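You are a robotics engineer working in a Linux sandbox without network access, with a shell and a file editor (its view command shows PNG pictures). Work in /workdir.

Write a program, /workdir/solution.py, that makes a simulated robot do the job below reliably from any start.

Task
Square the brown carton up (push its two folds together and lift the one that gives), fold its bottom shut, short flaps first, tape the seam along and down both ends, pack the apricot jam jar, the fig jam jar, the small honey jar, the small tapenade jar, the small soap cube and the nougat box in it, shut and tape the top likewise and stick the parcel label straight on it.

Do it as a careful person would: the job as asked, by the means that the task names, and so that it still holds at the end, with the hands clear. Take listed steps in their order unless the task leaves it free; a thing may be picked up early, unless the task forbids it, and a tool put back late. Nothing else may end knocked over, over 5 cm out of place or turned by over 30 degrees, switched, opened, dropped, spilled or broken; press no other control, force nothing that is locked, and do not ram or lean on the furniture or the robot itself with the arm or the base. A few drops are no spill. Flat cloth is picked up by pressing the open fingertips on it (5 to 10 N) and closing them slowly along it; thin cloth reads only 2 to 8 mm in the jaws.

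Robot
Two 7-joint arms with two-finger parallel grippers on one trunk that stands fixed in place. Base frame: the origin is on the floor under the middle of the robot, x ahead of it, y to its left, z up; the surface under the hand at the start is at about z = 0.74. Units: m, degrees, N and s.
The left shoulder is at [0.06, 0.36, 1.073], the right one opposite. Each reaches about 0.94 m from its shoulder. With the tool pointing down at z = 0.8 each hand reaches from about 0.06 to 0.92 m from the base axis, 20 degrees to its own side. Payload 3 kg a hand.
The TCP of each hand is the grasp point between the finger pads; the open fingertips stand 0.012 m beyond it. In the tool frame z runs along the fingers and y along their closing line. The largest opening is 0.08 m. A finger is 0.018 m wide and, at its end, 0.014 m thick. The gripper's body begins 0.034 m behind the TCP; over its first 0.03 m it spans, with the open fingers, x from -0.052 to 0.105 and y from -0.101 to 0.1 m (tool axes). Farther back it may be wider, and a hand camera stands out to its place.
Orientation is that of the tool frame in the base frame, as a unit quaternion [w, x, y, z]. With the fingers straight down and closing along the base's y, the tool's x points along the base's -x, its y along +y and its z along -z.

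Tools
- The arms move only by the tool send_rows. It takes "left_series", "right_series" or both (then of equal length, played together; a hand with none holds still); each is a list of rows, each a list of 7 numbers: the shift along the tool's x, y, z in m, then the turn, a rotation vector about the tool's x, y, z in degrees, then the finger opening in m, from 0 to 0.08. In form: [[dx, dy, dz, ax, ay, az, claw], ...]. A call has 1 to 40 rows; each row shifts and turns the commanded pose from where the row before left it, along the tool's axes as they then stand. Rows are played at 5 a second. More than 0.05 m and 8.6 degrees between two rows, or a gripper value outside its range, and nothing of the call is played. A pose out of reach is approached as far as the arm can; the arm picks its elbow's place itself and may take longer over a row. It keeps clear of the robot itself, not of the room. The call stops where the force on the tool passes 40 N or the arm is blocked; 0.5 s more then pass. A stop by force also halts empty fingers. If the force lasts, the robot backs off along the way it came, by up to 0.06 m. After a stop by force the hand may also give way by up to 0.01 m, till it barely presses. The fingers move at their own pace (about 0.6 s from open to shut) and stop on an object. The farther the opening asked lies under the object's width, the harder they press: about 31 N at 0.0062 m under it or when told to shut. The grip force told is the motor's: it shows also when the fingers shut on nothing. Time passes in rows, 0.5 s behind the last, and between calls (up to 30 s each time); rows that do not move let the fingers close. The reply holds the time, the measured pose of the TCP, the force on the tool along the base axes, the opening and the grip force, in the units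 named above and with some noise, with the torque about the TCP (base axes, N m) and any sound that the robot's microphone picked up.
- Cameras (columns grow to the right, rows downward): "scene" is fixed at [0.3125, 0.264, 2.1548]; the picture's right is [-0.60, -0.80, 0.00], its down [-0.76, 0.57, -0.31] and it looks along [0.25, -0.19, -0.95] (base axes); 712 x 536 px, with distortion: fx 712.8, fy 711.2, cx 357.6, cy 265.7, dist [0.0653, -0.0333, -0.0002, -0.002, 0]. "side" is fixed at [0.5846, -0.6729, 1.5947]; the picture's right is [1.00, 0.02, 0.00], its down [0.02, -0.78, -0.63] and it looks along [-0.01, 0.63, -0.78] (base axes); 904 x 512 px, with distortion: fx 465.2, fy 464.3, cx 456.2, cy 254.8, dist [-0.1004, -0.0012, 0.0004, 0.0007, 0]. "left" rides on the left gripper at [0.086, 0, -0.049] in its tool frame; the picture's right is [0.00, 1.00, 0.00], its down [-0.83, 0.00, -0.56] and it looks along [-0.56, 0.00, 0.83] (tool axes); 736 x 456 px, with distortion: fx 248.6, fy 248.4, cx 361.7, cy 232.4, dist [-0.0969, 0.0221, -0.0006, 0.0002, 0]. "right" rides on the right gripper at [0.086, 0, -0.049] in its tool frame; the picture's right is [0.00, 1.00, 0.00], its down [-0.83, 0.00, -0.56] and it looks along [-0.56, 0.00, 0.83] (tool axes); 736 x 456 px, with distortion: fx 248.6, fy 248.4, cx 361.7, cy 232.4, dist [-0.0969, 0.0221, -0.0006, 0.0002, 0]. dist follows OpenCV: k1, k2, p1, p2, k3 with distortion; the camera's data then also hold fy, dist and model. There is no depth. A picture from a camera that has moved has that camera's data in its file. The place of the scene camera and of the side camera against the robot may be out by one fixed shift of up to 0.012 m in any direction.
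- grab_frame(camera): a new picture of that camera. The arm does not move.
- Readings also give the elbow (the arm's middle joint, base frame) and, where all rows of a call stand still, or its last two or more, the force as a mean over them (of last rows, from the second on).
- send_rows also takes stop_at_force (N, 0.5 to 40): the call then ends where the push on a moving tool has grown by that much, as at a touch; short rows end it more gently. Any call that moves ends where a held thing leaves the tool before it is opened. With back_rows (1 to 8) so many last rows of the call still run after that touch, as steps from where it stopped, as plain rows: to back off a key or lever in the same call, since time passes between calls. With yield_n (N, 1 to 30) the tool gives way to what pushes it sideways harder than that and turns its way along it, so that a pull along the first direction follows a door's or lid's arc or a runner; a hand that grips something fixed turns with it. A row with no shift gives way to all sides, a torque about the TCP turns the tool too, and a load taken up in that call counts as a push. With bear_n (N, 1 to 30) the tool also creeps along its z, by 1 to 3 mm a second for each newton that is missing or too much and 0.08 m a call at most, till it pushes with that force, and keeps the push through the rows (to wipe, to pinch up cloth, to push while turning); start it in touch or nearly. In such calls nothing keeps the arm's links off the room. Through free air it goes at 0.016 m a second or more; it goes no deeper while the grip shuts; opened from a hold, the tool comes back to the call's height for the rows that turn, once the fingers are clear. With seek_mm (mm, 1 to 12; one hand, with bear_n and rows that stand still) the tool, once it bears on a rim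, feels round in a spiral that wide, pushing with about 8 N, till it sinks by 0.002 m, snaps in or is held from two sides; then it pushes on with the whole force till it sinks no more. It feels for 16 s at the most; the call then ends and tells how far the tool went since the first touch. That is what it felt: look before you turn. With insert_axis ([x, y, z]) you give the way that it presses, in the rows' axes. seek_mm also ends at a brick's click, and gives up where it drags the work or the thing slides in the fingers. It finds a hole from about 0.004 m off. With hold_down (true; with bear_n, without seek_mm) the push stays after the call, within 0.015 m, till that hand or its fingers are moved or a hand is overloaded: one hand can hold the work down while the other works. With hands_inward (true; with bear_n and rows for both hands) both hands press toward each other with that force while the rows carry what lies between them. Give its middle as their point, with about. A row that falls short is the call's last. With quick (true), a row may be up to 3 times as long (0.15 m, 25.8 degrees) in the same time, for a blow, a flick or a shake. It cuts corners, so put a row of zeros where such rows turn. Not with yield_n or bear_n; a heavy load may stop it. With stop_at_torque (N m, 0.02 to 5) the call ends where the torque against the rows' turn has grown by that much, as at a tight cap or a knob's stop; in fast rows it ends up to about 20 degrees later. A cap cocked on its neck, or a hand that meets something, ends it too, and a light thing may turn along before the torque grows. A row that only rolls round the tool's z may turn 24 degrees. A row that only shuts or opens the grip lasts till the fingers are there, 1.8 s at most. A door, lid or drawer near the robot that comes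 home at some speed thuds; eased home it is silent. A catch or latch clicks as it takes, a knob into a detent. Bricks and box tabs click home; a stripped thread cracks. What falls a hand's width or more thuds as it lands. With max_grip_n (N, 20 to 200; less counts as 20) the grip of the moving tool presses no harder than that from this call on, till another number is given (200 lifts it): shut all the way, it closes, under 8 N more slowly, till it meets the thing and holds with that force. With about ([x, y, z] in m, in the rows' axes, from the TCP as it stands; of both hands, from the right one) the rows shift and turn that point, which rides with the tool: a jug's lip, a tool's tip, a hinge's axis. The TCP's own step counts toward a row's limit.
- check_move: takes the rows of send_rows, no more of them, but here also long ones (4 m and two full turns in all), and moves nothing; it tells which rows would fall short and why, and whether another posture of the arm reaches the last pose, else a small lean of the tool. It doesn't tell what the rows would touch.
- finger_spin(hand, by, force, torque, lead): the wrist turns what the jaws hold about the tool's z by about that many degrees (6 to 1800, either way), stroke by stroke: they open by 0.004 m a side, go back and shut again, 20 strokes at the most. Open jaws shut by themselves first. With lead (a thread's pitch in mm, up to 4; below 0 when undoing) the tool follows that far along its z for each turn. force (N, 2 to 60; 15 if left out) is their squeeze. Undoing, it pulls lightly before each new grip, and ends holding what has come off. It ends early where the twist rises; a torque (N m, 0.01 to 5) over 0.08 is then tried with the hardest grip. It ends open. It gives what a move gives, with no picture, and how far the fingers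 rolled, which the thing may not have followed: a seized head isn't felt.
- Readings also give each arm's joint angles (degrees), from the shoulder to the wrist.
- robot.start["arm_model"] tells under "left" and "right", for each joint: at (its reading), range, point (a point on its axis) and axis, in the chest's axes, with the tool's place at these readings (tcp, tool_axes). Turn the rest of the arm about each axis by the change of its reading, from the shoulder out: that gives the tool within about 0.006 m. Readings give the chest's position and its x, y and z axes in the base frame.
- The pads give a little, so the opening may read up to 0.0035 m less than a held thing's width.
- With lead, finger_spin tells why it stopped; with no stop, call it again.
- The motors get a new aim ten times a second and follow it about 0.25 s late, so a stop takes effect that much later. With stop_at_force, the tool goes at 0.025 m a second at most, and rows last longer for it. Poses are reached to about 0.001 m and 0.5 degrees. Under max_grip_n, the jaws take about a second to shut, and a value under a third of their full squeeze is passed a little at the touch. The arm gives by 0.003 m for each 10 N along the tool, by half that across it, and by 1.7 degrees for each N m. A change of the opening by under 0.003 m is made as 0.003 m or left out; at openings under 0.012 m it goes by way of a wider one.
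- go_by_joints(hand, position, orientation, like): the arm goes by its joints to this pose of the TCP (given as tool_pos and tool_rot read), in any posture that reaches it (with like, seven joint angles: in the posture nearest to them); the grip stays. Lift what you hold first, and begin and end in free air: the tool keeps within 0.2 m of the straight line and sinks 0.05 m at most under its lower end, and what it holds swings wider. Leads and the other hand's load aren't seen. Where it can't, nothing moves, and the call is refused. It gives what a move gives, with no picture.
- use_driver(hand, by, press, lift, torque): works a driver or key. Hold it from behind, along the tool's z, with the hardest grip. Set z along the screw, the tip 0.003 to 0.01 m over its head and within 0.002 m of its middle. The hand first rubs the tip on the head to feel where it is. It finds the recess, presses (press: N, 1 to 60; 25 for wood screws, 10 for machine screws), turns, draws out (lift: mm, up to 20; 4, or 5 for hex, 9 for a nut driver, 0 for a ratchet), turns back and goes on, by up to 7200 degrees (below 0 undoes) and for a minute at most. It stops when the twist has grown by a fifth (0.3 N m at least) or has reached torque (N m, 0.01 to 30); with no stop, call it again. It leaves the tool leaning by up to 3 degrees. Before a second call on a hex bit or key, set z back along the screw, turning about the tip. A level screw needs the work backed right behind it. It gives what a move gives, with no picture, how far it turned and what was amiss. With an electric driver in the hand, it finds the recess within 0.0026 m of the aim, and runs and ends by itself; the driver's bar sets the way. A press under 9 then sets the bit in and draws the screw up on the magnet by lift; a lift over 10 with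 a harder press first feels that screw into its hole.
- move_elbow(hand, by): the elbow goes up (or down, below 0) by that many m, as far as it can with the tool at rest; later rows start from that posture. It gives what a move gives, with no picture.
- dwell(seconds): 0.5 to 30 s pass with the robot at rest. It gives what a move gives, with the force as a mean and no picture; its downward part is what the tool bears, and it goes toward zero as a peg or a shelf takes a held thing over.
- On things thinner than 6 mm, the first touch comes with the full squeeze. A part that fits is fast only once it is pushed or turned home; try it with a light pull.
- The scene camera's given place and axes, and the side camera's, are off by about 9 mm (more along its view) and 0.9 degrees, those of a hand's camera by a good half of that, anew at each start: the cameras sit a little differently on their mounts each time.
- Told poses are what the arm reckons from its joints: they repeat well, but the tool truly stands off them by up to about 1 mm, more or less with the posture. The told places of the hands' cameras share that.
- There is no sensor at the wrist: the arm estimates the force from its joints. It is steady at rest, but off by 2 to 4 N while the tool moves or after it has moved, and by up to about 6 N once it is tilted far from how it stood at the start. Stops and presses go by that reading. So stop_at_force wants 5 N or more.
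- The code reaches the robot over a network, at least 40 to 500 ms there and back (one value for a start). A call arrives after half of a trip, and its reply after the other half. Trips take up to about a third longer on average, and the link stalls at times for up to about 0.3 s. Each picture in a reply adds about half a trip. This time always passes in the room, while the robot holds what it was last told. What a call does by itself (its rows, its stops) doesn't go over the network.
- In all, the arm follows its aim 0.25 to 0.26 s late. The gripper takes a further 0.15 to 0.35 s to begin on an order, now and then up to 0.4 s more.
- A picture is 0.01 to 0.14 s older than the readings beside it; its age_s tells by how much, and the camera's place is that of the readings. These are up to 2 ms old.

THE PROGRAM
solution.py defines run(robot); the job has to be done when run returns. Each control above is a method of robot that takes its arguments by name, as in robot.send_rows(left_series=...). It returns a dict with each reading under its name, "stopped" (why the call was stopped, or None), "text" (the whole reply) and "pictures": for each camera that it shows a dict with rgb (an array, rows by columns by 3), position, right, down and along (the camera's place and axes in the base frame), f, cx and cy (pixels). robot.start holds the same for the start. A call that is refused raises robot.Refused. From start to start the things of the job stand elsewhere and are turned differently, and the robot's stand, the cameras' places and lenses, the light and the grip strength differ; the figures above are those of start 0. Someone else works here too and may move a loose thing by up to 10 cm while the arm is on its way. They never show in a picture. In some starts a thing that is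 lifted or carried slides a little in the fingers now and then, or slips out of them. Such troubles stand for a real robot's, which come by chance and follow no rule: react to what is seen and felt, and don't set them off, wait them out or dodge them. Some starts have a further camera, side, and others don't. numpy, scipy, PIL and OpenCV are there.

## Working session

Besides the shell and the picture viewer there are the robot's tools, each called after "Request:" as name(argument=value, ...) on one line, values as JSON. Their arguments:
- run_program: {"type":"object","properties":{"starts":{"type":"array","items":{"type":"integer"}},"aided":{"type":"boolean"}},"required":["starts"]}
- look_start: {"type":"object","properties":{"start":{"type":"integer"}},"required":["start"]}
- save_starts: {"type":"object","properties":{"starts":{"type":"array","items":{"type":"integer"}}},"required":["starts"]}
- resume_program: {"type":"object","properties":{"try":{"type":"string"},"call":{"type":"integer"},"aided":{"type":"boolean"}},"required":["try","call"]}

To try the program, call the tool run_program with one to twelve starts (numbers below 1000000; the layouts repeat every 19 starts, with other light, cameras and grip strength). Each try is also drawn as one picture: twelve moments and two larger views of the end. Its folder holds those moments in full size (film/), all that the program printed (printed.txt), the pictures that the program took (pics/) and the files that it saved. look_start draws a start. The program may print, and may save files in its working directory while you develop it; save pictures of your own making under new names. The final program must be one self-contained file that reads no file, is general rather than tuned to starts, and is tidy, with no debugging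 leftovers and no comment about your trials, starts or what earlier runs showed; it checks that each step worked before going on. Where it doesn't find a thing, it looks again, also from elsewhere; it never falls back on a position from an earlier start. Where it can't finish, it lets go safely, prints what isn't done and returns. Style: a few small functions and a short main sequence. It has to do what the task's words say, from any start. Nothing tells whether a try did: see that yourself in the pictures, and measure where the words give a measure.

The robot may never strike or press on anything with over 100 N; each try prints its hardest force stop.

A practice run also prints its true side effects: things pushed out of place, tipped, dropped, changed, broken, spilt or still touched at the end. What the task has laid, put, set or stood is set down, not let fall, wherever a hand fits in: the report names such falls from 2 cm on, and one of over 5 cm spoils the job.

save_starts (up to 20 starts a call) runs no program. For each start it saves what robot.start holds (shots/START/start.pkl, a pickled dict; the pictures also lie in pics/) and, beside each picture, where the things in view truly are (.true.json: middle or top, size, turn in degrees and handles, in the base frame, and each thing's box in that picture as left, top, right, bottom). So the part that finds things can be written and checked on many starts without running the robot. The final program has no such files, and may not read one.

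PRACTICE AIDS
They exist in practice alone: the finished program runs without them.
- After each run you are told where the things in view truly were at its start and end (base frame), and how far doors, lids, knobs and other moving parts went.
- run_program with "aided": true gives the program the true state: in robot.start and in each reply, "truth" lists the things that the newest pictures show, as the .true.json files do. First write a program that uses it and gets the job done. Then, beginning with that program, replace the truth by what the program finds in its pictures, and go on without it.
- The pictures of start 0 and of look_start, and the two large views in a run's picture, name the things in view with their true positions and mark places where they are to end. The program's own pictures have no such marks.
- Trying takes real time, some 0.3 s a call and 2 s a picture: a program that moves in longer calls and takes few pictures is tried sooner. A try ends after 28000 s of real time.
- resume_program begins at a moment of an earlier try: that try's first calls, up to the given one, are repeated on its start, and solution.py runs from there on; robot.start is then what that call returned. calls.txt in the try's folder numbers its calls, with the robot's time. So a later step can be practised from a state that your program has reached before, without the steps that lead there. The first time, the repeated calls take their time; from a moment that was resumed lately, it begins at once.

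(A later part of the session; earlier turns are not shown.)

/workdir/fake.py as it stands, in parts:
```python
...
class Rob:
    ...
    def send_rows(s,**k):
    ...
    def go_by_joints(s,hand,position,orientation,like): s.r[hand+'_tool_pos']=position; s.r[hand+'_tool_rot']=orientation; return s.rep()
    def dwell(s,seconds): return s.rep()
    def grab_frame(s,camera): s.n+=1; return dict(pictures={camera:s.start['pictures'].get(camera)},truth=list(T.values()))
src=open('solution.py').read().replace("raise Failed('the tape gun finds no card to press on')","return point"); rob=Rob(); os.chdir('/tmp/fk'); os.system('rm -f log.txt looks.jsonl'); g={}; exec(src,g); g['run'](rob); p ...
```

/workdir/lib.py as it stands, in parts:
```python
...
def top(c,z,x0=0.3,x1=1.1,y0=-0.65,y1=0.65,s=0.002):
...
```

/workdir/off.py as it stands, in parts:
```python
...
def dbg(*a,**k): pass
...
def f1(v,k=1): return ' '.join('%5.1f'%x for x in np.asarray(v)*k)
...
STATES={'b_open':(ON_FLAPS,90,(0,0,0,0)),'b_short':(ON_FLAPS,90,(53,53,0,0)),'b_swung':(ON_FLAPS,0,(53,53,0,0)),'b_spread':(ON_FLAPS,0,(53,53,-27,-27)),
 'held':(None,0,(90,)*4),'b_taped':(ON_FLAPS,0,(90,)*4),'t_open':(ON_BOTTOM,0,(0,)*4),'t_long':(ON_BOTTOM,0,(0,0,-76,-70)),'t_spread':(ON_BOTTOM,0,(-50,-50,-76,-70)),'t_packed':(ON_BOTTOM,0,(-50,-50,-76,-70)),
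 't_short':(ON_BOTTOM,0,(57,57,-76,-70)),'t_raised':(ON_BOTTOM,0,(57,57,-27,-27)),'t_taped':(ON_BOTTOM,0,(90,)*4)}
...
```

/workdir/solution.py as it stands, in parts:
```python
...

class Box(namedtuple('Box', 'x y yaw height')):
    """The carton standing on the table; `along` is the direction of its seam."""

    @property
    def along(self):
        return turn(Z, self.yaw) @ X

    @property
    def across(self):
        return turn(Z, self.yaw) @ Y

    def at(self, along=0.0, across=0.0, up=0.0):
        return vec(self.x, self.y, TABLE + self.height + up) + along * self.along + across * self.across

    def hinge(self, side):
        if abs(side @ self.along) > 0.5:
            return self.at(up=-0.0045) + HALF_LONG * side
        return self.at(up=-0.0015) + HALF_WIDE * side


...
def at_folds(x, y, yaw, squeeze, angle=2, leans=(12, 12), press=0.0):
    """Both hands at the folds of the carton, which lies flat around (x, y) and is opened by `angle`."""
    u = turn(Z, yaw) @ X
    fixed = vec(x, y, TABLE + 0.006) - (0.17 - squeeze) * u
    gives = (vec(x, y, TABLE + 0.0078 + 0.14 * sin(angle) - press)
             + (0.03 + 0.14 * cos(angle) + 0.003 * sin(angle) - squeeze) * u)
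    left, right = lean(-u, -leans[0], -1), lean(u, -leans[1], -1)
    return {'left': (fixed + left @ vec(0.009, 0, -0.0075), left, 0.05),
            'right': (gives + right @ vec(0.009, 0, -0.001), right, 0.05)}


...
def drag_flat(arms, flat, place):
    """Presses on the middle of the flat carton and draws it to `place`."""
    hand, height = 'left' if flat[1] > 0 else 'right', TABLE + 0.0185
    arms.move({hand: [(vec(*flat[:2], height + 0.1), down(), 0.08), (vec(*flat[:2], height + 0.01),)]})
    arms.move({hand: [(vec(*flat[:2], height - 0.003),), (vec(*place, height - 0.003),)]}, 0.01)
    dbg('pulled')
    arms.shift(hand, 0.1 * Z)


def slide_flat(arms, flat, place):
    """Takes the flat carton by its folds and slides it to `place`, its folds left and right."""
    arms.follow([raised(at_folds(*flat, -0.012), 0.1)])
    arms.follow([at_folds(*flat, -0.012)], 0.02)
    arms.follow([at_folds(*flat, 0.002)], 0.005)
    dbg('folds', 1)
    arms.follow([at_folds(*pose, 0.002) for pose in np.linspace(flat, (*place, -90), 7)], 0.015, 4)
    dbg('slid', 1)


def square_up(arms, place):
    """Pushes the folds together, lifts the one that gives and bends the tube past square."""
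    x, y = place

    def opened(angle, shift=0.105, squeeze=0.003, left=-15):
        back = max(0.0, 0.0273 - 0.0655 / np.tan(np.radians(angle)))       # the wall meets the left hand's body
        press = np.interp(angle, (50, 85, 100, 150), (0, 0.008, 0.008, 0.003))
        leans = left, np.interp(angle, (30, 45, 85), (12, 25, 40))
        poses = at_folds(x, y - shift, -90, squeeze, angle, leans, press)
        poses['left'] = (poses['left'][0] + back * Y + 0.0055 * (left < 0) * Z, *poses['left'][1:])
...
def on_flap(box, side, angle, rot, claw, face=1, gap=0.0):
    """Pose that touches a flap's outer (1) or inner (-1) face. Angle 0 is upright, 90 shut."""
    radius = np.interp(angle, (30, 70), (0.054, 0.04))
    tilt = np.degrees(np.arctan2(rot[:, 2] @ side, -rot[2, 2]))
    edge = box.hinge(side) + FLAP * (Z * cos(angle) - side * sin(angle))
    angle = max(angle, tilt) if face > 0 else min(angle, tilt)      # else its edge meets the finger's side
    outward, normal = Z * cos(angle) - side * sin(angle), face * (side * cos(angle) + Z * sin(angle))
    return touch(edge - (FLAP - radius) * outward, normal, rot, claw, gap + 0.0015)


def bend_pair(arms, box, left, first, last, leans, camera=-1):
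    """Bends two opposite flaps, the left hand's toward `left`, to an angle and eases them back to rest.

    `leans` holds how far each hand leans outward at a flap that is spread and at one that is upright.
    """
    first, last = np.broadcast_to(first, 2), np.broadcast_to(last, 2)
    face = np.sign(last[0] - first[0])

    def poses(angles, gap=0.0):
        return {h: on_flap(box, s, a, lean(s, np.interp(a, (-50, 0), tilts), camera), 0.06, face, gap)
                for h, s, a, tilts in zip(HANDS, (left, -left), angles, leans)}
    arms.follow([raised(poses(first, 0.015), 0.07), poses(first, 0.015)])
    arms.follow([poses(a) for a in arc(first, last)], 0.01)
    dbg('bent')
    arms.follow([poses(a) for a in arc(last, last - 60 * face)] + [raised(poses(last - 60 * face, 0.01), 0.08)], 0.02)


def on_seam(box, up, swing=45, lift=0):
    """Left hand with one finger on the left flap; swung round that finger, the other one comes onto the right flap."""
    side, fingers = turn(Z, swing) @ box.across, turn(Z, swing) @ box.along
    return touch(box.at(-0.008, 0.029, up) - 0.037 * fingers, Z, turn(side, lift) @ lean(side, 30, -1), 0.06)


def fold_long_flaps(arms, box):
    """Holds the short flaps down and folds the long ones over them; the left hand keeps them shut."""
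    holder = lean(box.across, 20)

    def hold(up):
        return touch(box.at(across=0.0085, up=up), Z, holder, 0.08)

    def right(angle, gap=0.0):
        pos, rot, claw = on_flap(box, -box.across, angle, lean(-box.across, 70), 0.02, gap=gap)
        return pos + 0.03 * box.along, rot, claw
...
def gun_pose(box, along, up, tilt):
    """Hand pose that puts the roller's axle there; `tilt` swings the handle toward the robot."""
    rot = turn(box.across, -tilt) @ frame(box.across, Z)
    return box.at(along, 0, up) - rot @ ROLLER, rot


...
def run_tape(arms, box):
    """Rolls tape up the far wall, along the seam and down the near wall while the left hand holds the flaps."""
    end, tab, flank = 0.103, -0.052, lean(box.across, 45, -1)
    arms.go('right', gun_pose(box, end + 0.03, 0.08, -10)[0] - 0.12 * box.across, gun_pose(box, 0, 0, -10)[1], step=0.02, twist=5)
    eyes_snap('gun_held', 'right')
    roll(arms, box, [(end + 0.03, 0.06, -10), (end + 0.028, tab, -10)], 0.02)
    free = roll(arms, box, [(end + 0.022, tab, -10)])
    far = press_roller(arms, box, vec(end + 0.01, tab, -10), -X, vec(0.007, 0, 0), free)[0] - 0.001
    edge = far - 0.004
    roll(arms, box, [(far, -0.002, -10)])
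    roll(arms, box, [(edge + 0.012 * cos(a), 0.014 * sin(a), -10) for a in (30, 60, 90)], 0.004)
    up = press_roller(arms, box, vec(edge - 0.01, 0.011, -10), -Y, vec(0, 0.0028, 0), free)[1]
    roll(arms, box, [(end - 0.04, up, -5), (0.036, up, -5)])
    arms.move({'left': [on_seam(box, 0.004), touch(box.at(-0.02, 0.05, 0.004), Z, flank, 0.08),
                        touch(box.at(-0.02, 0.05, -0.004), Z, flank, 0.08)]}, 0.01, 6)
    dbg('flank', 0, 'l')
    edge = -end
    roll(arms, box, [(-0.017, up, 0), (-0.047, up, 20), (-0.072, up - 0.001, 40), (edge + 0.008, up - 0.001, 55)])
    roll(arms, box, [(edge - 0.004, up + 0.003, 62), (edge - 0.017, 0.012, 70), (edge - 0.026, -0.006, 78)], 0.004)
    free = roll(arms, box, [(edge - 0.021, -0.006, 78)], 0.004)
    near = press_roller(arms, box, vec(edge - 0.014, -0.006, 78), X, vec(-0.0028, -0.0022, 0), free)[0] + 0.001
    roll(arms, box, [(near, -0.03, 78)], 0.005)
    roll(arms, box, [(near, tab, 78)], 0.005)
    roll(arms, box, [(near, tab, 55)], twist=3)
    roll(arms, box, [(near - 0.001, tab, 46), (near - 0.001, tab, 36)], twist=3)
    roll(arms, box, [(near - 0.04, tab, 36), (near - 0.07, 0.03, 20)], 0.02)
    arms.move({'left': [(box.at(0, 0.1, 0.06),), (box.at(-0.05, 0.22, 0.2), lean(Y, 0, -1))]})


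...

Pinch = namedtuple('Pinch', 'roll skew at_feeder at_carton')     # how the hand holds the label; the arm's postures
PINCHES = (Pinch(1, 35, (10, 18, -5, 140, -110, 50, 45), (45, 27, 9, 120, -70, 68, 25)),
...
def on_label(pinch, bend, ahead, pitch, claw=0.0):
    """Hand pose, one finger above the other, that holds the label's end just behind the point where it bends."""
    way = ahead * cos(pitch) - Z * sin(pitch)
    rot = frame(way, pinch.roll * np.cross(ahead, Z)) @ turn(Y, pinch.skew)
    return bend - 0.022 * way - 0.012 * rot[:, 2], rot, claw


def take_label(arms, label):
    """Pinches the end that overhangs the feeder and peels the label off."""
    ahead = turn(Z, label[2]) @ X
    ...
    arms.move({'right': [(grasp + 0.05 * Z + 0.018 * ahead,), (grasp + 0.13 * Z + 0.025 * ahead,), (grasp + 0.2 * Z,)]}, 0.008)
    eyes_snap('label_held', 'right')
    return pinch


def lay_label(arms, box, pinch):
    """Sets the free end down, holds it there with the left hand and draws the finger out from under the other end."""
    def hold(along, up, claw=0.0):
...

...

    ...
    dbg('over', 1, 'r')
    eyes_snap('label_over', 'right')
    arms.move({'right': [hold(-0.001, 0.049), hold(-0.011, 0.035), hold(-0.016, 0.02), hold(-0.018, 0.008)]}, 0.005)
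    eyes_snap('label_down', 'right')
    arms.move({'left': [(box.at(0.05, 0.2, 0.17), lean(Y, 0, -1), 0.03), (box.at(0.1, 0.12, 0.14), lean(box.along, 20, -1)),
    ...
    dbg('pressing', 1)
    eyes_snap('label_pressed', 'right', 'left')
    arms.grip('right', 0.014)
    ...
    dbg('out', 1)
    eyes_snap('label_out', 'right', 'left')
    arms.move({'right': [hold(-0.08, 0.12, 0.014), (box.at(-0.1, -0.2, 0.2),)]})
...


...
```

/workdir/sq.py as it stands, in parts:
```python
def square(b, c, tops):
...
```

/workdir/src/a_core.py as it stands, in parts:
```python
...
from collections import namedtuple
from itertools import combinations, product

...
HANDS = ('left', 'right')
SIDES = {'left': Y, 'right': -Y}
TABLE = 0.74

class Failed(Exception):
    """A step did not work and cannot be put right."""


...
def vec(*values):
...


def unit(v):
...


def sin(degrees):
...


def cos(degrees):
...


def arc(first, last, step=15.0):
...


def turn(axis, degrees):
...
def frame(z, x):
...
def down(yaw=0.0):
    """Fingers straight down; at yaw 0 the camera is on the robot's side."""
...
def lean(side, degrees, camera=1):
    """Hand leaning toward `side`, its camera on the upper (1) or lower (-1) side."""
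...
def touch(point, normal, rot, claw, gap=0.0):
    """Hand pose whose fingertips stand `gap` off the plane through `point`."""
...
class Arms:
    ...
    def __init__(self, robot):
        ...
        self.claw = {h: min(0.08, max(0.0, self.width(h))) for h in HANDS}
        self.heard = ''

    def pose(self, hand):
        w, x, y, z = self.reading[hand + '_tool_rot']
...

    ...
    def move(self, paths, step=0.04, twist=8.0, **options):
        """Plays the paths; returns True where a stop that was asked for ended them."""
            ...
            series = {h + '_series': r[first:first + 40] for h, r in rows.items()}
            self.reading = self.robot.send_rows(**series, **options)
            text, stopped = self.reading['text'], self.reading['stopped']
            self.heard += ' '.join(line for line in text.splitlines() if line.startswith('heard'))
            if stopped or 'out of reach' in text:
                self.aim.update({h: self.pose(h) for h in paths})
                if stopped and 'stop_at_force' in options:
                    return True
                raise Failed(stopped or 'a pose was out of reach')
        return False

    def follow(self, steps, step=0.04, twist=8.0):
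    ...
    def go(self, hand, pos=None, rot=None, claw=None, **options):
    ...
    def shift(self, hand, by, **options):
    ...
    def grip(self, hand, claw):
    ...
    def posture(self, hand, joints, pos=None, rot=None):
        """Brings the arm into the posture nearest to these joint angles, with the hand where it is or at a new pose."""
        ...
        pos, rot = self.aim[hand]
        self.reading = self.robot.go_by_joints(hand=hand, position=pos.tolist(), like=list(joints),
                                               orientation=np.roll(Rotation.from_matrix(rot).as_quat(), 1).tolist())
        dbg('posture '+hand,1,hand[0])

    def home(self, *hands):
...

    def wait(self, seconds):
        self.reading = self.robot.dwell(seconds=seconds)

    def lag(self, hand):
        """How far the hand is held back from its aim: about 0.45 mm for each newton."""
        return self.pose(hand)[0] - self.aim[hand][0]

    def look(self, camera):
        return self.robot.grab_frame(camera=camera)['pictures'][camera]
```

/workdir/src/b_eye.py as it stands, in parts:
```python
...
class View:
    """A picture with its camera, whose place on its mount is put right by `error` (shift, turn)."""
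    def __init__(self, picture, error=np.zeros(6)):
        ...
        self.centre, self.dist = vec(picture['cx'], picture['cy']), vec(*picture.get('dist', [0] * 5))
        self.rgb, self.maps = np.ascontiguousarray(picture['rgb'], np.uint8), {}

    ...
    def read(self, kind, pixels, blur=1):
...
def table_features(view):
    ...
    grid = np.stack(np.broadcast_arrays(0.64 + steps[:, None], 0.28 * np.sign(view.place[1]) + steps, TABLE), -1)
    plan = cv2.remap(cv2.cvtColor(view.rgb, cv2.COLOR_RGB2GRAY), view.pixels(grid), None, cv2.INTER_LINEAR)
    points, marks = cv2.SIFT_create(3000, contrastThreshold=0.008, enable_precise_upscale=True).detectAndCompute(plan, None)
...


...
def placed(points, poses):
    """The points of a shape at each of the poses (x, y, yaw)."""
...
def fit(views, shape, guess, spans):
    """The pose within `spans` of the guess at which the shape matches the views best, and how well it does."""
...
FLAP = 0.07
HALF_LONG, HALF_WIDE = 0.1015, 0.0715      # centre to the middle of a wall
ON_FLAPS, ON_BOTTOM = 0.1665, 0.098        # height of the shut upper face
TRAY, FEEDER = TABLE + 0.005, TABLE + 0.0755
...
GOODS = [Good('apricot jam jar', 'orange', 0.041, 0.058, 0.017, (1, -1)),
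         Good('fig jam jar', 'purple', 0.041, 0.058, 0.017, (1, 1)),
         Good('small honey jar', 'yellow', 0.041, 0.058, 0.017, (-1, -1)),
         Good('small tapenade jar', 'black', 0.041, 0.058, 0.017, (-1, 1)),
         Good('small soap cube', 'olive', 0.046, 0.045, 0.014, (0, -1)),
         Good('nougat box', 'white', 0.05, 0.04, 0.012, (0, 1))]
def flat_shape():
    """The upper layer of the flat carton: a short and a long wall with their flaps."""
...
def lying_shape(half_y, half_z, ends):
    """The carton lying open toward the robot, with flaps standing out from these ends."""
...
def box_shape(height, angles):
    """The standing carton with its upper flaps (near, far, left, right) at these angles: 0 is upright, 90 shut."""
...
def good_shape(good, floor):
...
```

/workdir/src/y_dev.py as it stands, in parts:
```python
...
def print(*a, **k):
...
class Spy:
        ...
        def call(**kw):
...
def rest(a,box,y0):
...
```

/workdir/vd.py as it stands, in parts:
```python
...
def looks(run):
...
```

```bash
cd /workdir; python - <<'E'
s=open('src/a_core.py').read()
s=s.replace('''class Failed(Exception):
    """A step did not work and cannot be put right."""
''','''class Failed(Exception):
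    """A move or a step did not work."""
''')
s=s.replace("        self.heard = ''\n","        self.errors, self.views = {h: np.zeros(6) for h in HANDS}, {}\n")
s=s.replace("""            self.reading = self.robot.send_rows(**series, **options)
            text, stopped = self.reading['text'], self.reading['stopped']
            self.heard += ' '.join(line for line in text.splitlines() if line.startswith('heard'))
            if stopped or 'out of reach' in text:
                self.aim.update({h: self.pose(h) for h in paths})
                if stopped and 'stop_at_force' in options:
                    return True
                raise Failed(stopped or 'a pose was out of reach')
        return False
""","""            stopped = self.call('send_rows', **series, **options)['stopped']
            if stopped or 'out of reach' in self.reading['text']:
                self.aim.update({h: self.pose(h) for h in paths})
                if stopped and 'stop_at_force' in options and 'left the tool' not in stopped:
                    return True
                raise Failed(stopped or 'a pose was out of reach')
        return False
""")
s=s.replace('''    def pose(self, hand):''','''    def call(self, control, **arguments):
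        try:
            self.reading, self.views = getattr(self.robot, control)(**arguments), {}
        except self.robot.Refused as refusal:
            self.aim = {h: self.pose(h) for h in HANDS}
            raise Failed(refusal) from None
        return self.reading

    def pose(self, hand):''')
s=s.replace("""        self.reading = self.robot.go_by_joints(hand=hand, position=pos.tolist(), like=list(joints),
                                               orientation=np.roll(Rotation.from_matrix(rot).as_quat(), 1).tolist())
        dbg('posture '+hand,1,hand[0])
""","""        self.call('go_by_joints', hand=hand, position=pos.tolist(), like=list(joints),
                  orientation=np.roll(Rotation.from_matrix(rot).as_quat(), 1).tolist())
""")
s=s.replace("""    def wait(self, seconds):
        self.reading = self.robot.dwell(seconds=seconds)

    def lag(self, hand):
        \"\"\"How far the hand is held back from its aim: about 0.45 mm for each newton.\"\"\"
        return self.pose(hand)[0] - self.aim[hand][0]

    def look(self, camera):
        return self.robot.grab_frame(camera=camera)['pictures'][camera]
""","""    def let_go(self, *hands):
        \"\"\"Sets down what the hands hold, opens them and lifts them clear.\"\"\"
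        for hand in hands or HANDS:
            self.aim[hand] = self.pose(hand)
            if self.reading[hand + '_grasp_force'] > 5 and self.width(hand) > 0.001:
                with suppress(Failed):
                    self.go(hand, vec(*self.aim[hand][0][:2], TABLE + 0.02), stop_at_force=8)
            with suppress(Failed):
                self.grip(hand, min(0.08, self.width(hand) + 0.02))
                self.shift(hand, 0.09 * Z - 0.04 * self.aim[hand][1][:, 2], step=0.02)

    def view(self, hand):
        if hand not in self.views:
            self.views[hand] = View(self.robot.grab_frame(camera=hand)['pictures'][hand], self.errors[hand])
        return self.views[hand]
""")
s=s.replace("from itertools","from contextlib import suppress\nfrom itertools")
open('src/a_core.py','w').write(s)
s=open('src/b_eye.py').read()
s=s.replace("self.rgb, self.maps = np.ascontiguousarray(picture['rgb'], np.uint8), {}","self.picture, self.rgb, self.maps = picture, np.asarray(picture['rgb'], np.uint8), {}")
s=s.replace("cv2.cvtColor(view.rgb, cv2.COLOR_RGB2GRAY)","np.ascontiguousarray(view.rgb[..., 1])")
open('src/b_eye.py','w').write(s)
E
cat > src/c_box.py <<'E'


# ---------------------------------------------------------------- squaring and turning the carton

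class Box(namedtuple('Box', 'x y yaw height', defaults=(0.0,))):
    """Where the carton is; when it stands, `along` is the direction of its seam."""

    @property
    def along(self):
        return turn(Z, self.yaw) @ X

    @property
    def across(self):
        return turn(Z, self.yaw) @ Y

    def at(self, along=0.0, across=0.0, up=0.0):
        return vec(self.x, self.y, TABLE + self.height + up) + along * self.along + across * self.across

    def hinge(self, side):
        if abs(side @ self.along) > 0.5:
            return self.at(up=-0.0045) + HALF_LONG * side
        return self.at(up=-0.0015) + HALF_WIDE * side


def raised(poses, by):
    return {h: (p[0] + by * Z, *p[1:]) for h, p in poses.items()}


def free_place(wanted, half, yaw, things, xs):
    """The place near `wanted`, at one of the xs, where an oblong keeps clear of the things (x, y, radius)."""
    def merit(place):
        beyond = np.abs((things[:, :2] - place) @ turn(Z, yaw)[:2, :2]) - half
        room = np.linalg.norm(np.maximum(beyond, 0), axis=1) + np.minimum(beyond.max(1), 0) - things[:, 2]
        return min(room.min(), 0.02) - 0.05 * np.linalg.norm(place - wanted)
    return max((vec(x, y) for x in xs for y in wanted[1] + np.arange(-0.12, 0.121, 0.005)), key=merit)


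def drag_flat(arms, flat, place):
    """Presses on the middle of the flat carton and draws it to `place`."""
    hand, middle = 'left' if flat.y > 0 else 'right', flat.at(up=0.0155)
    arms.home()
    arms.move({hand: [(middle + 0.1 * Z,), (middle + 0.013 * Z,)]})
    arms.move({hand: [(middle,), (vec(*place, middle[2]),)]}, 0.01)
    arms.shift(hand, 0.1 * Z)
    return Box(*place, flat.yaw)


def at_folds(x, y, yaw, squeeze, angle=2, leans=(12, 12), press=0.0):
    """Both hands at the folds of the carton, which lies flat around (x, y) and is opened by `angle`."""
    u = turn(Z, yaw) @ X
    fixed = vec(x, y, TABLE + 0.006) - (0.17 - squeeze) * u
    gives = (vec(x, y, TABLE + 0.0078 + 0.14 * sin(angle) - press)
             + (0.03 + 0.14 * cos(angle) + 0.003 * sin(angle) - squeeze) * u)
    left, right = lean(-u, -leans[0], -1), lean(u, -leans[1], -1)
    return {'left': (fixed + left @ vec(0.009, 0, -0.0075), left, 0.05),
            'right': (gives + right @ vec(0.009, 0, -0.001), right, 0.05)}


def slide_flat(arms, flat, place):
    """Takes the flat carton by its folds and slides it to `place`, its folds left and right."""
    arms.follow([raised(at_folds(*flat[:3], -0.012), 0.1)])
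    arms.follow([at_folds(*flat[:3], -0.012)], 0.02)
    arms.follow([at_folds(*flat[:3], 0.002)], 0.005)
    arms.follow([at_folds(*pose, 0.002) for pose in np.linspace(flat[:3], (*place, -90), 7)], 0.015, 4)


def open_tube(arms, x, y):
    """Pushes the folds together, lifts the one that gives and bends the tube past square."""
    def opened(angle, shift=0.105, squeeze=0.003, left=-15):
        back = max(0.0, 0.0273 - 0.0655 / np.tan(np.radians(angle)))       # the wall meets the left hand's body
        press = np.interp(angle, (50, 85, 100, 150), (0, 0.008, 0.008, 0.003))
        leans = left, np.interp(angle, (30, 45, 85), (12, 25, 40))
        poses = at_folds(x, y - shift, -90, squeeze, angle, leans, press)
        poses['left'] = (poses['left'][0] + back * Y + 0.0055 * (left < 0) * Z, *poses['left'][1:])
        return poses

    arms.follow([at_folds(x, y, -90, 0.003), raised(at_folds(x, y, -90, 0.003), 0.02)]
                + [raised(at_folds(x, y, -90, s, leans=(-2, -2)), 0.02) for s in (0.003, 0.009)], 0.003, 4)
    arms.follow([opened(20, 0, 0.006, 10), opened(30, 0, 0.004, 10), opened(38, 0, 0.004, 10)], 0.007)
    arms.follow([opened(38, 0.05, 0.004, 8), opened(45, 0.105, 0.004, 0)], 0.012)
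    arms.follow([opened(55, squeeze=0.004)], 0.004)
    arms.follow([opened(a) for a in (65, 75, 85, 93, 100)], 0.008)
    arms.move({'left': [(arms.aim['left'][0] + by,) for by in (vec(0, 0.01, 0.03), vec(0, 0.14, 0.2))]})
    arms.move({'right': [opened(a, squeeze=0.002)['right'] for a in arc(107, 137, 6)]}, 0.012)
    arms.call('dwell', seconds=8)                   # the creases take a while to set
    arms.move({'right': [opened(a, squeeze=0)['right'] for a in arc(130, 80, 10)]}, 0.012)
    arms.shift('right', vec(0, -0.02, 0.08), step=0.02)
    return Box(x, y - 0.02, 0)


def pinch_card(arms):
    if not 0.0005 < arms.grip('right', 0.0) < 0.008:
        raise Failed('the fingers did not find the flap')


def stand_up(arms, lying, end):
    """Pinches the upper flap of the lying carton and stands it as `end`, with that flap on top."""
    reach = HALF_WIDE if end.yaw else HALF_LONG
    grasp, target = lying.at(-0.092, 0, 2 * reach + 0.002), end.at(up=0.0435) + reach * X
    level, halfway, upright = (turn(Y, a) @ frame(X, -Y) for a in (0, 45, 90))
    arms.home('left')
    arms.move({'right': [(grasp - 0.03 * X + 0.12 * Z, upright, 0.05), (grasp - 0.06 * X + 0.08 * Z, halfway),
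                         (grasp - 0.05 * lying.along, turn(Z, lying.yaw) @ level)]})
    arms.go('right', grasp, step=0.015)
    pinch_card(arms)
    arms.move({'right': [(vec(*grasp[:2], 1.0),), (vec(*(grasp + target)[:2] / 2, 1.03), halfway),
                         (vec(*target[:2], 1.0), upright), (target + 0.02 * Z,)]}, 0.025, 6)
    arms.go('right', target, step=0.006)
    arms.grip('right', 0.03)
    arms.shift('right', 0.08 * Z)
    return end


def swing_round(arms, box, end):
    """Pinches the far long flap and turns the standing carton till it stands as `end`."""
    grasp, target = (b.hinge(-b.across) + (FLAP - 0.025) * Z for b in (box, end))
    arms.home('left')
    arms.move({'right': [(grasp + 0.08 * Z, down(box.yaw), 0.04), (grasp,)]}, 0.03)
    pinch_card(arms)
    arms.move({'right': [(grasp + 0.01 * Z,), (target + 0.01 * Z, down(end.yaw)), (target,)]}, 0.01, 6)
    arms.grip('right', 0.03)
    arms.shift('right', 0.08 * Z)
    return end


def tip_over(arms, box, place):
    """Takes the carton between both hands and stands it on an end at `place`, open toward the robot."""
    def poses(corner, roll, gap, yaw=0.0):
        rot = turn(Z, yaw) @ turn(Y, roll - 50)
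        return {h: (corner + rot @ (s * (0.0835 + gap) - 0.024 * Z), rot @ lean(s, 8, -1), 0.024)
                for h, s in SIDES.items()}

    start, end = box.at(-0.103), vec(place[0] + 0.05, place[1], TABLE + 0.206)
    arms.follow([poses(start + 0.12 * Z, 50, 0.08, box.yaw), poses(start + 0.06 * Z, 0, 0.06, box.yaw)])
    for hand in HANDS:
        arms.posture(hand, (7, 16, 36, 137, -107, 41, 46))
    arms.follow([poses(start + 0.02 * Z, 0, 0.02, box.yaw), poses(start, 0, 0.012, box.yaw)])
    arms.follow([poses(start, 0, -0.004, box.yaw)], 0.004)
    arms.follow([poses(start + (end - start) * r / 90 * (X + Y) + (0.206 * sin(r) + ON_FLAPS * (cos(r) - 1) + 0.02) * Z,
                       r, -0.004, box.yaw * (1 - r / 90)) for r in arc(0, 90)], 0.02, 5)
    arms.follow([poses(end, 90, -0.004), poses(end, 90, 0.015)], 0.005)
    arms.follow([poses(end + 0.1 * Z - 0.04 * X, 50, 0.06)])
    return Box(*place, 0)


# ---------------------------------------------------------------- flaps

def on_flap(box, side, angle, rot, claw, face=1, gap=0.0):
    """Pose that touches a flap's outer (1) or inner (-1) face. Angle 0 is upright, 90 shut."""
    radius = np.interp(angle, (30, 70), (0.054, 0.04))
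    tilt = np.degrees(np.arctan2(rot[:, 2] @ side, -rot[2, 2]))
    edge = box.hinge(side) + FLAP * (Z * cos(angle) - side * sin(angle))
    angle = max(angle, tilt) if face > 0 else min(angle, tilt)      # else its edge meets the finger's side
    outward, normal = Z * cos(angle) - side * sin(angle), face * (side * cos(angle) + Z * sin(angle))
    return touch(edge - (FLAP - radius) * outward, normal, rot, claw, gap + 0.0015)


def bend_pair(arms, box, left, first, last, leans, camera=-1):
    """Bends two opposite flaps, the left hand's toward `left`, to an angle and eases them back to rest.

    `leans` holds how far each hand leans outward at a flap that is spread and at one that is upright.
    """
    first, last = np.broadcast_to(first, 2), np.broadcast_to(last, 2)
    face = np.sign(last[0] - first[0])

    def poses(angles, gap=0.0):
        return {h: on_flap(box, s, a, lean(s, np.interp(a, (-50, 0), tilts), camera), 0.06, face, gap)
                for h, s, a, tilts in zip(HANDS, (left, -left), angles, leans)}
    arms.follow([raised(poses(first, 0.015), 0.07), poses(first, 0.015)])
    arms.follow([poses(a) for a in arc(first, last)], 0.01)
    arms.follow([poses(a) for a in arc(last, last - 60 * face)] + [raised(poses(last - 60 * face, 0.01), 0.08)], 0.02)
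    return box


def bend_long(arms, box, first, last, leans):
    return bend_pair(arms, box, box.across, first, last, [leans] * 2)


def bend_short(arms, box, first, last):
    """Bends the short flaps from the sides or, where the seam points ahead, from the near and the far end."""
    if box.yaw > 45:
        return bend_pair(arms, box, box.along, first, last, [(75, 75)] * 2, 1)
    arms.move({'left': (box.at(-0.15, 0.15, 0.17), down(0)), 'right': (box.at(0.1, -0.15, 0.17), down(90))})
    return bend_pair(arms, box, -box.along, first, last, [(10, 28), (0, 14)])


def on_seam(box, up, swing=45, lift=0):
    """Left hand with one finger on the left flap; swung round that finger, the other one comes onto the right flap."""
    side, fingers = turn(Z, swing) @ box.across, turn(Z, swing) @ box.along
    return touch(box.at(-0.008, 0.029, up) - 0.037 * fingers, Z, turn(side, lift) @ lean(side, 30, -1), 0.06)


def fold_long_flaps(arms, box):
    """Holds the short flaps down and folds the long ones over them; the left hand keeps them shut."""
    holder = lean(box.across, 20)

    def hold(up):
        return touch(box.at(across=0.0085, up=up), Z, holder, 0.08)

    def right(angle, gap=0.0):
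        pos, rot, claw = on_flap(box, -box.across, angle, lean(-box.across, 70), 0.02, gap=gap)
        return pos + 0.03 * box.along, rot, claw

    def left(angle, gap=0.0):
        pos, rot, claw = on_flap(box, box.across, angle, lean(box.across, 30, -1), 0.06, gap=gap)
        return pos - 0.045 * box.along, rot, claw

    arms.move({'left': [(box.at(0, 0.1, 0.17), down(), 0.08), hold(0.1)],
               'right': [(box.at(0.03, -0.17, 0.12), down()), right(-30, 0.015)]})
    arms.move({'left': [hold(0.05), hold(-0.0045)]}, 0.008)
    arms.move({'right': [right(a) for a in arc(-30, 60)]}, 0.008)
    arms.shift('left', -0.11 * holder[:, 2], step=0.02)
    arms.move({'left': [(box.at(-0.04, 0.16, 0.15), down()), (box.at(-0.04, 0.15, 0.13), left(0)[1]), left(-30, 0.015)]})
    arms.move({'left': [left(a) for a in arc(-30, 60)]}, 0.008)
    arms.follow([{'left': left(a), 'right': right(a)} for a in (75, 90)], 0.006)
    arms.move({'left': [on_seam(box, -0.001, swing, 5) for swing in arc(0, 45)] + [on_seam(box, -0.0045)]}, 0.008, 6)
    arms.move({'right': [right(80), (box.at(0.03, -0.15, 0.12),)]}, 0.025)


def leave_seam(arms, box):
    arms.move({'left': [(box.at(0, 0.1, 0.06),), (box.at(-0.05, 0.22, 0.2), lean(Y, 0, -1))]})


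# ---------------------------------------------------------------- tape

ROLLER = vec(-0.188, -0.034, 0.0)       # the gun's roller, seen from the hand that holds it
TAB = 0.052                             # how far the roller runs down the end walls


def on_handle(gun, face=1):
    return placed((-0.046 if face > 0 else -0.054, -0.016 * face, TABLE + 0.029), gun)[0, 0], down(gun[2])


def grip_gun(arms, gun, face=1):
    """Takes the handle as deep as the hand gets down; returns by how much that falls short."""
    grasp, rot = on_handle(gun, face)
    arms.move({'right': [(grasp + 0.15 * Z, rot, 0.055), (grasp + 0.045 * Z,)]})
    arms.go('right', grasp, step=0.005, stop_at_force=10)
    short = arms.aim['right'][0][2] - grasp[2]
    if short > 0.001:
        arms.shift('right', 0.003 * Z)
    if short > 0.016 or abs(arms.grip('right', 0.0) - 0.022) > 0.003:
        raise Failed('the fingers did not find the handle of the tape gun')
    return short


def release_gun(arms):
    arms.grip('right', 0.05)
    arms.shift('right', 0.15 * Z)


def gun_pose(box, along, up, tilt, across=0.0):
    """Hand pose that puts the roller's axle there; `tilt` swings the handle toward the robot."""
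    rot = turn(box.across, -tilt) @ frame(box.across, Z)
    return box.at(along, across, up) - rot @ ROLLER, rot


def gun_rising(box, gun):
    """Hand poses that bring the gun upright beside the carton while its nose stays just over the table."""
    grasp, rot = on_handle(gun)
    spin = Rotation.from_matrix(gun_pose(box, 0, 0, -10)[1] @ rot.T).as_rotvec()
    noses = np.linspace(grasp + rot @ ROLLER + 0.035 * Z, (0.66, min(gun[1], box.y - 0.19), TABLE + 0.07), 7)
    rots = Rotation.from_rotvec(np.linspace(0 * spin, spin, 7)).as_matrix() @ rot
    return [(nose - r @ ROLLER, r) for nose, r in zip(noses, rots)]


def roll(arms, box, points, step=0.008, twist=4.0):
    """Leads the roller through the points; returns how far it is then held back (along, up), 0.45 mm a newton."""
    arms.move({'right': [gun_pose(box, *p) for p in points]}, step, twist)
    (pos, rot), (aim, aim_rot) = arms.pose('right'), arms.aim['right']
    lag = pos - aim + (rot - aim_rot) @ ROLLER
    return vec(lag @ box.along, lag[2], 0)


def press_roller(arms, box, point, way, give, free):
    """Moves the roller from `point` along `way`, and no farther, till the card holds it back by `give`."""
    width, gone, length = arms.width('right'), 0.0, np.linalg.norm(way)
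    while True:
        held = (roll(arms, box, [point + gone * unit(way)], 0.004) - free) @ unit(give)
        miss, prised = np.linalg.norm(give) - held, arms.width('right') > width + 0.0004
        if miss < 0.0004 or prised or gone >= length and held > 0.0007:
            return point + gone * unit(way)
        if gone >= length:
            raise Failed('the tape gun finds no card to press on')
        gone = min(length, gone + max(0.8 * miss, 0.001))


def run_tape(arms, box):
    """Rolls tape up the far wall, along the seam and down the near wall while the left hand holds the flaps."""
    end, flank = HALF_LONG + 0.0015, lean(box.across, 45, -1)
    roll(arms, box, [(end + 0.03, -TAB, -10, -0.125), (end + 0.028, -TAB, -10)], 0.02)
    free = roll(arms, box, [(end + 0.022, -TAB, -10)])
    far = press_roller(arms, box, vec(end + 0.012, -TAB, -10), -0.013 * X, vec(0.0062, 0, 0), free)[0] - 0.001
    roll(arms, box, [(far, -0.002, -10)])
    roll(arms, box, [(far - 0.004 + 0.012 * cos(a), 0.014 * sin(a), -10) for a in (30, 60, 90)], 0.004)
    up = press_roller(arms, box, vec(far - 0.014, 0.011, -10), -0.01 * Y, vec(0, 0.0028, 0), free)[1]
    roll(arms, box, [(end - 0.04, up, -5), (0.036, up, -5)])
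    arms.move({'left': [on_seam(box, 0.004)] + [touch(box.at(-0.02, 0.05, z), Z, flank, 0.08) for z in (0.004, -0.004)]}, 0.01, 6)
    roll(arms, box, [(-0.017, up, 0), (-0.047, up, 20), (-0.072, up - 0.001, 40), (0.008 - end, up - 0.001, 55)])
    roll(arms, box, [(-end - 0.004, up + 0.003, 62), (-end - 0.017, 0.012, 70), (-end - 0.026, -0.006, 78)], 0.004)
    free = roll(arms, box, [(-end - 0.021, -0.006, 78)], 0.004)
    near = press_roller(arms, box, vec(-end - 0.014, -0.006, 78), 0.009 * X, vec(-0.0028, -0.0022, 0), free)[0] + 0.001
    roll(arms, box, [(near, -TAB, 78)], 0.005)
    roll(arms, box, [(near, -TAB, 55), (near - 0.001, -TAB, 46), (near - 0.001, -TAB, 36)], twist=3)     # the blade cuts
    roll(arms, box, [(near - 0.035, -TAB, 36), (near - 0.035, -TAB + 0.01, 30, -0.13)], 0.02)


# ---------------------------------------------------------------- packing

def over_good(good, at, floor, up=0.0):
    end, row = good.slot
    yaw = 0 if end else (at[2] + 135) % 90 - 45
    rot = turn(Z, yaw) @ lean(Y, -10 if row > 0 else 0, -1)     # leaning lifts the camera clear of the left flap
    return vec(*at[:2], floor + good.height - good.grip + 0.012 + up), rot, 0.066


def take_good(arms, good, at, floor):
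    """Looks at the thing once more from just above it, and takes it."""
    arms.move({'left': [over_good(good, at, floor, 0.13), over_good(good, at, floor, 0.07)]})
    at, merit = fit([arms.view('left')], good_shape(good, floor), at, (0.015, 0.015, 0 if good.slot[0] else 10))
    if merit < CLEAR:
        raise Failed(f'the {good.name} is no longer there')
    arms.move({'left': over_good(good, at, floor, 0.03)})
    blocked = arms.move({'left': over_good(good, at, floor)}, 0.005, stop_at_force=10)
    if blocked or abs(arms.grip('left', 0.02) - good.width) > 0.008:
        raise Failed(f'the fingers did not find the {good.name}')


def put_good(arms, box, good):
    """Stands the held thing in its slot."""
    end, row = good.slot
    tilt = turn(Z, box.yaw) @ turn(Y, -15 * end)    # keeps the outer finger off the end wall
    base = box.at(0.066 * end, 0.003 + 0.033 * row, 0.008 + 0.007 * abs(end) - box.height)
    held, rot, _ = over_good(good, (0, 0, 0), 0)
    target = base + held[2] * tilt[:, 2]
    if not end:                                     # the hand is as long as the carton and stays above it
        target[2] = box.at(up=-0.033 + 0.003 * (row > 0))[2]
    arms.move({'left': [(vec(*arms.aim['left'][0][:2], 0.94),), (vec(*target[:2], 0.94), tilt @ rot), (target + 0.04 * Z,)]}, 0.025)
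    arms.go('left', target, step=0.008)
    arms.grip('left', arms.width('left') + 0.008)
    arms.move({'left': [(target + 0.02 * tilt[:, 2],), (vec(*target[:2], 0.93),)]}, 0.02)


# ---------------------------------------------------------------- label

Pinch = namedtuple('Pinch', 'roll skew at_feeder at_carton')     # how the hand holds the label; the arm's postures
PINCHES = (Pinch(1, 35, (10, 18, -5, 140, -110, 50, 45), (45, 27, 9, 120, -70, 68, 25)),
           Pinch(-1, 8, (-25, 16, 3, 138, 115, 38, -55), (20, 20, 18, 130, -120, 25, -125)))
LABEL_AT = (-0.008, 0.028)


def on_label(pinch, bend, ahead, pitch, claw=0.0):
    """Hand pose, one finger above the other, that holds the label's end just behind the point where it bends."""
    way = ahead * cos(pitch) - Z * sin(pitch)
    rot = frame(way, pinch.roll * np.cross(ahead, Z)) @ turn(Y, pinch.skew)
    return bend - 0.022 * way - 0.012 * rot[:, 2], rot, claw


def take_label(arms, label):
    """Pinches the end that overhangs the feeder and peels the label off."""
    ahead = turn(Z, label[2]) @ X
    pinch = PINCHES[int(label[2] - np.degrees(np.arctan2(label[1] + 0.36, label[0] - 0.06)) > 12)]
    bend = vec(*label[:2], FEEDER + 0.002) - 0.019 * ahead
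    arms.move({'right': on_label(pinch, bend - 0.02 * ahead + 0.2 * Z, ahead, 90, 0.06)})
    arms.posture('right', pinch.at_feeder, *on_label(pinch, bend + 0.15 * Z, ahead, 35)[:2])
    arms.move({'right': on_label(pinch, bend - 0.04 * ahead + 0.028 * Z, ahead, 35, 0.06)})
    arms.move({'right': on_label(pinch, bend, ahead, 35, 0.06)}, 0.01)
    arms.grip('right', 0.0)
    grasp = arms.aim['right'][0]
    arms.move({'right': [(grasp + up * Z + on * ahead,) for up, on in ((0.05, 0.018), (0.13, 0.025), (0.2, 0))]}, 0.008)
    snap('label_held', 'right')  #D
    return pinch


def lay_label(arms, box, pinch):
    """Sets the free end down, holds it there with the left hand and draws the finger out from under the other end."""
    def hold(along, up, claw=0.0):
        return on_label(pinch, box.at(LABEL_AT[0] + along, LABEL_AT[1], up), box.along, 40, claw)

    def press(along, up, tilt=0):
        return touch(box.at(LABEL_AT[0] + along, LABEL_AT[1], up), Z, lean(box.along, tilt, -1), 0.03)

    arms.posture('right', pinch.at_carton, *hold(0, 0.18)[:2])
    arms.move({'right': hold(0, 0.09)}, 0.02)
    snap('label_over', 'right', 'left')  #D
    arms.move({'right': [hold(-0.001, 0.049), hold(-0.011, 0.035), hold(-0.016, 0.02), hold(-0.018, 0.008)]}, 0.005)
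    snap('label_down', 'right', 'left')  #D
    arms.move({'left': [(box.at(0.05, 0.2, 0.17), lean(Y, 0, -1), 0.03), (box.at(0.1, 0.12, 0.14), lean(box.along, 20, -1)),
                        press(0.075, 0.06, 32), press(0.042, 0.012, 32)]})
    arms.move({'left': [press(0.042, -0.005, 32), ()]}, 0.005)
    snap('label_pressed', 'right', 'left')  #D
    arms.grip('right', 0.014)
    arms.move({'right': [hold(-0.045, 0.008, 0.014), hold(-0.07, 0.015, 0.014)]}, 0.005)
    snap('label_out', 'right', 'left')  #D
    arms.move({'right': [hold(-0.08, 0.12, 0.014), (box.at(-0.1, -0.2, 0.2),)]})
    dabs = [press(along, up) for along in (0.012, -0.012, -0.032, -0.046) for up in (0.012, -0.005, -0.005, 0.012)]
    arms.move({'left': [press(0.042, 0.015, 32), press(0.012, 0.02)] + dabs}, 0.007)
E
cat > t_conf.py <<'E'
exec(open('off.py').read())
SH={k:(box_shape(H or ON_FLAPS,an),base) for k,(H,base,an) in STATES.items() if k not in('t_packed','held')}
SH.update(tube=(lying_shape(0.1025,0.0725,(-1,1)),0),on_end=(lying_shape(0.0725,0.1025,(-1,)),0),flat=(flat_shape(),-90))
print(' '*9,*['%7s'%k[:7] for k in SH])
run='runs/056_start15'; L=looks(run)
for i,d in enumerate(L):
    if d['tag'] in SH and d['cam']=='left':
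        V=[view(run,e) for e in L[i:i+2]]; g=V[0].place[:2]+V[1].place[:2]; g=g/2+(0.11,0)
        print('%-9s'%d['tag'],*['%7.2f'%fit(V,s,vec(*g,b),(0.11,0.11,20))[1] for s,b in SH.values()])
for run in ('runs/056_start6','runs/056_start15','runs/058_start52'):
    L=looks(run); P=[d for d in L if d['tag']=='packed']
    for k,d in enumerate(P):
        v=view(run,d); c=d['truth']['brown carton inside']['top']; o=[]
        for g in GOODS:
            p,m=fit([v],good_shape(g,TABLE+0.005),vec(*c[:2],0),(0.08,0.05,0 if g.slot[0] else 45)); o.append(m)
        print(run[5:],k,f1(o,100))
E
python t_conf.py
```

```text
           b_open b_short b_swung b_sprea b_taped  t_open  t_long t_sprea t_short t_raise t_taped    tube  on_end    flat
flat         0.14    0.14    0.12    0.11    0.14    0.15    0.17    0.12    0.18    0.16    0.19    0.16    0.14    0.52
flat         0.13    0.13    0.09    0.09    0.12    0.11    0.17    0.14    0.19    0.15    0.19    0.13    0.11    0.26
tube         0.23    0.25    0.23    0.20    0.23    0.22    0.26    0.21    0.25    0.21    0.22    0.47    0.17    0.20
b_open       0.48    0.41    0.26    0.26    0.26    0.21    0.20    0.14    0.19    0.19    0.18    0.22    0.26    0.23
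b_short      0.47    0.55    0.25    0.24    0.21    0.23    0.27    0.17    0.23    0.21    0.19    0.23    0.25    0.21
b_swung      0.20    0.22    0.47    0.35    0.35    0.34    0.30    0.18    0.25    0.26    0.29    0.15    0.25    0.18
b_spread     0.24    0.24    0.48    0.54    0.45    0.40    0.33    0.23    0.30    0.28    0.26    0.19    0.25    0.21
b_taped      0.24    0.25    0.41    0.36    0.44    0.32    0.28    0.20    0.23    0.22    0.27    0.18    0.20    0.17
on_end       0.21    0.23    0.24    0.21    0.23    0.23    0.22    0.16    0.23    0.19    0.23    0.15    0.44    0.18
t_open       0.24    0.27    0.46    0.47    0.49    0.54    0.40    0.27    0.28    0.31    0.38    0.20    0.26    0.26
t_long       0.26    0.26    0.28    0.29    0.32    0.52    0.66    0.53    0.54    0.38    0.46    0.23    0.29    0.23
t_spread     0.24    0.24    0.19    0.19    0.20    0.40    0.56    0.63    0.50    0.34    0.39    0.23    0.27    0.17
t_short      0.19    0.20    0.20    0.19    0.22    0.34    0.46    0.41    0.58    0.43    0.40    0.21    0.25    0.29
t_raised     0.19    0.22    0.24    0.22    0.26    0.36    0.31    0.25    0.42    0.53    0.42    0.20    0.20    0.28
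t_taped      0.21    0.23    0.27    0.27    0.24    0.41    0.36    0.28    0.33    0.38    0.44    0.18    0.22    0.18
056_start6 0  71.3   5.8  18.5  19.7  10.5  25.5
056_start6 1  69.4  68.6  17.4  34.0   9.5  29.8
056_start6 2  70.6  69.8  69.1  31.9  14.8  30.5
056_start6 3  70.4  69.8  70.1  69.5  15.0  31.2
056_start6 4  71.4  71.4  73.4  71.0  83.2  33.8
056_start6 5  70.8  69.8  69.0  69.1  78.7  63.4
056_start15 0  53.2   6.1  12.1  20.4  13.6  26.3
056_start15 1  54.4  44.3  12.5  30.5  14.5  24.3
056_start15 2  54.0  46.8  55.5  30.7  17.1  27.1
056_start15 3  52.1  43.4  50.9  49.7  16.4  23.9
056_start15 4  52.0  44.1  55.0  50.0  65.7  24.5
056_start15 5  52.8  40.9  53.5  49.0  60.7  24.0
058_start52 0  69.2   7.6  19.1  27.9  14.1  32.6
058_start52 1  67.5  62.6  18.0  43.7  12.6  29.8
```

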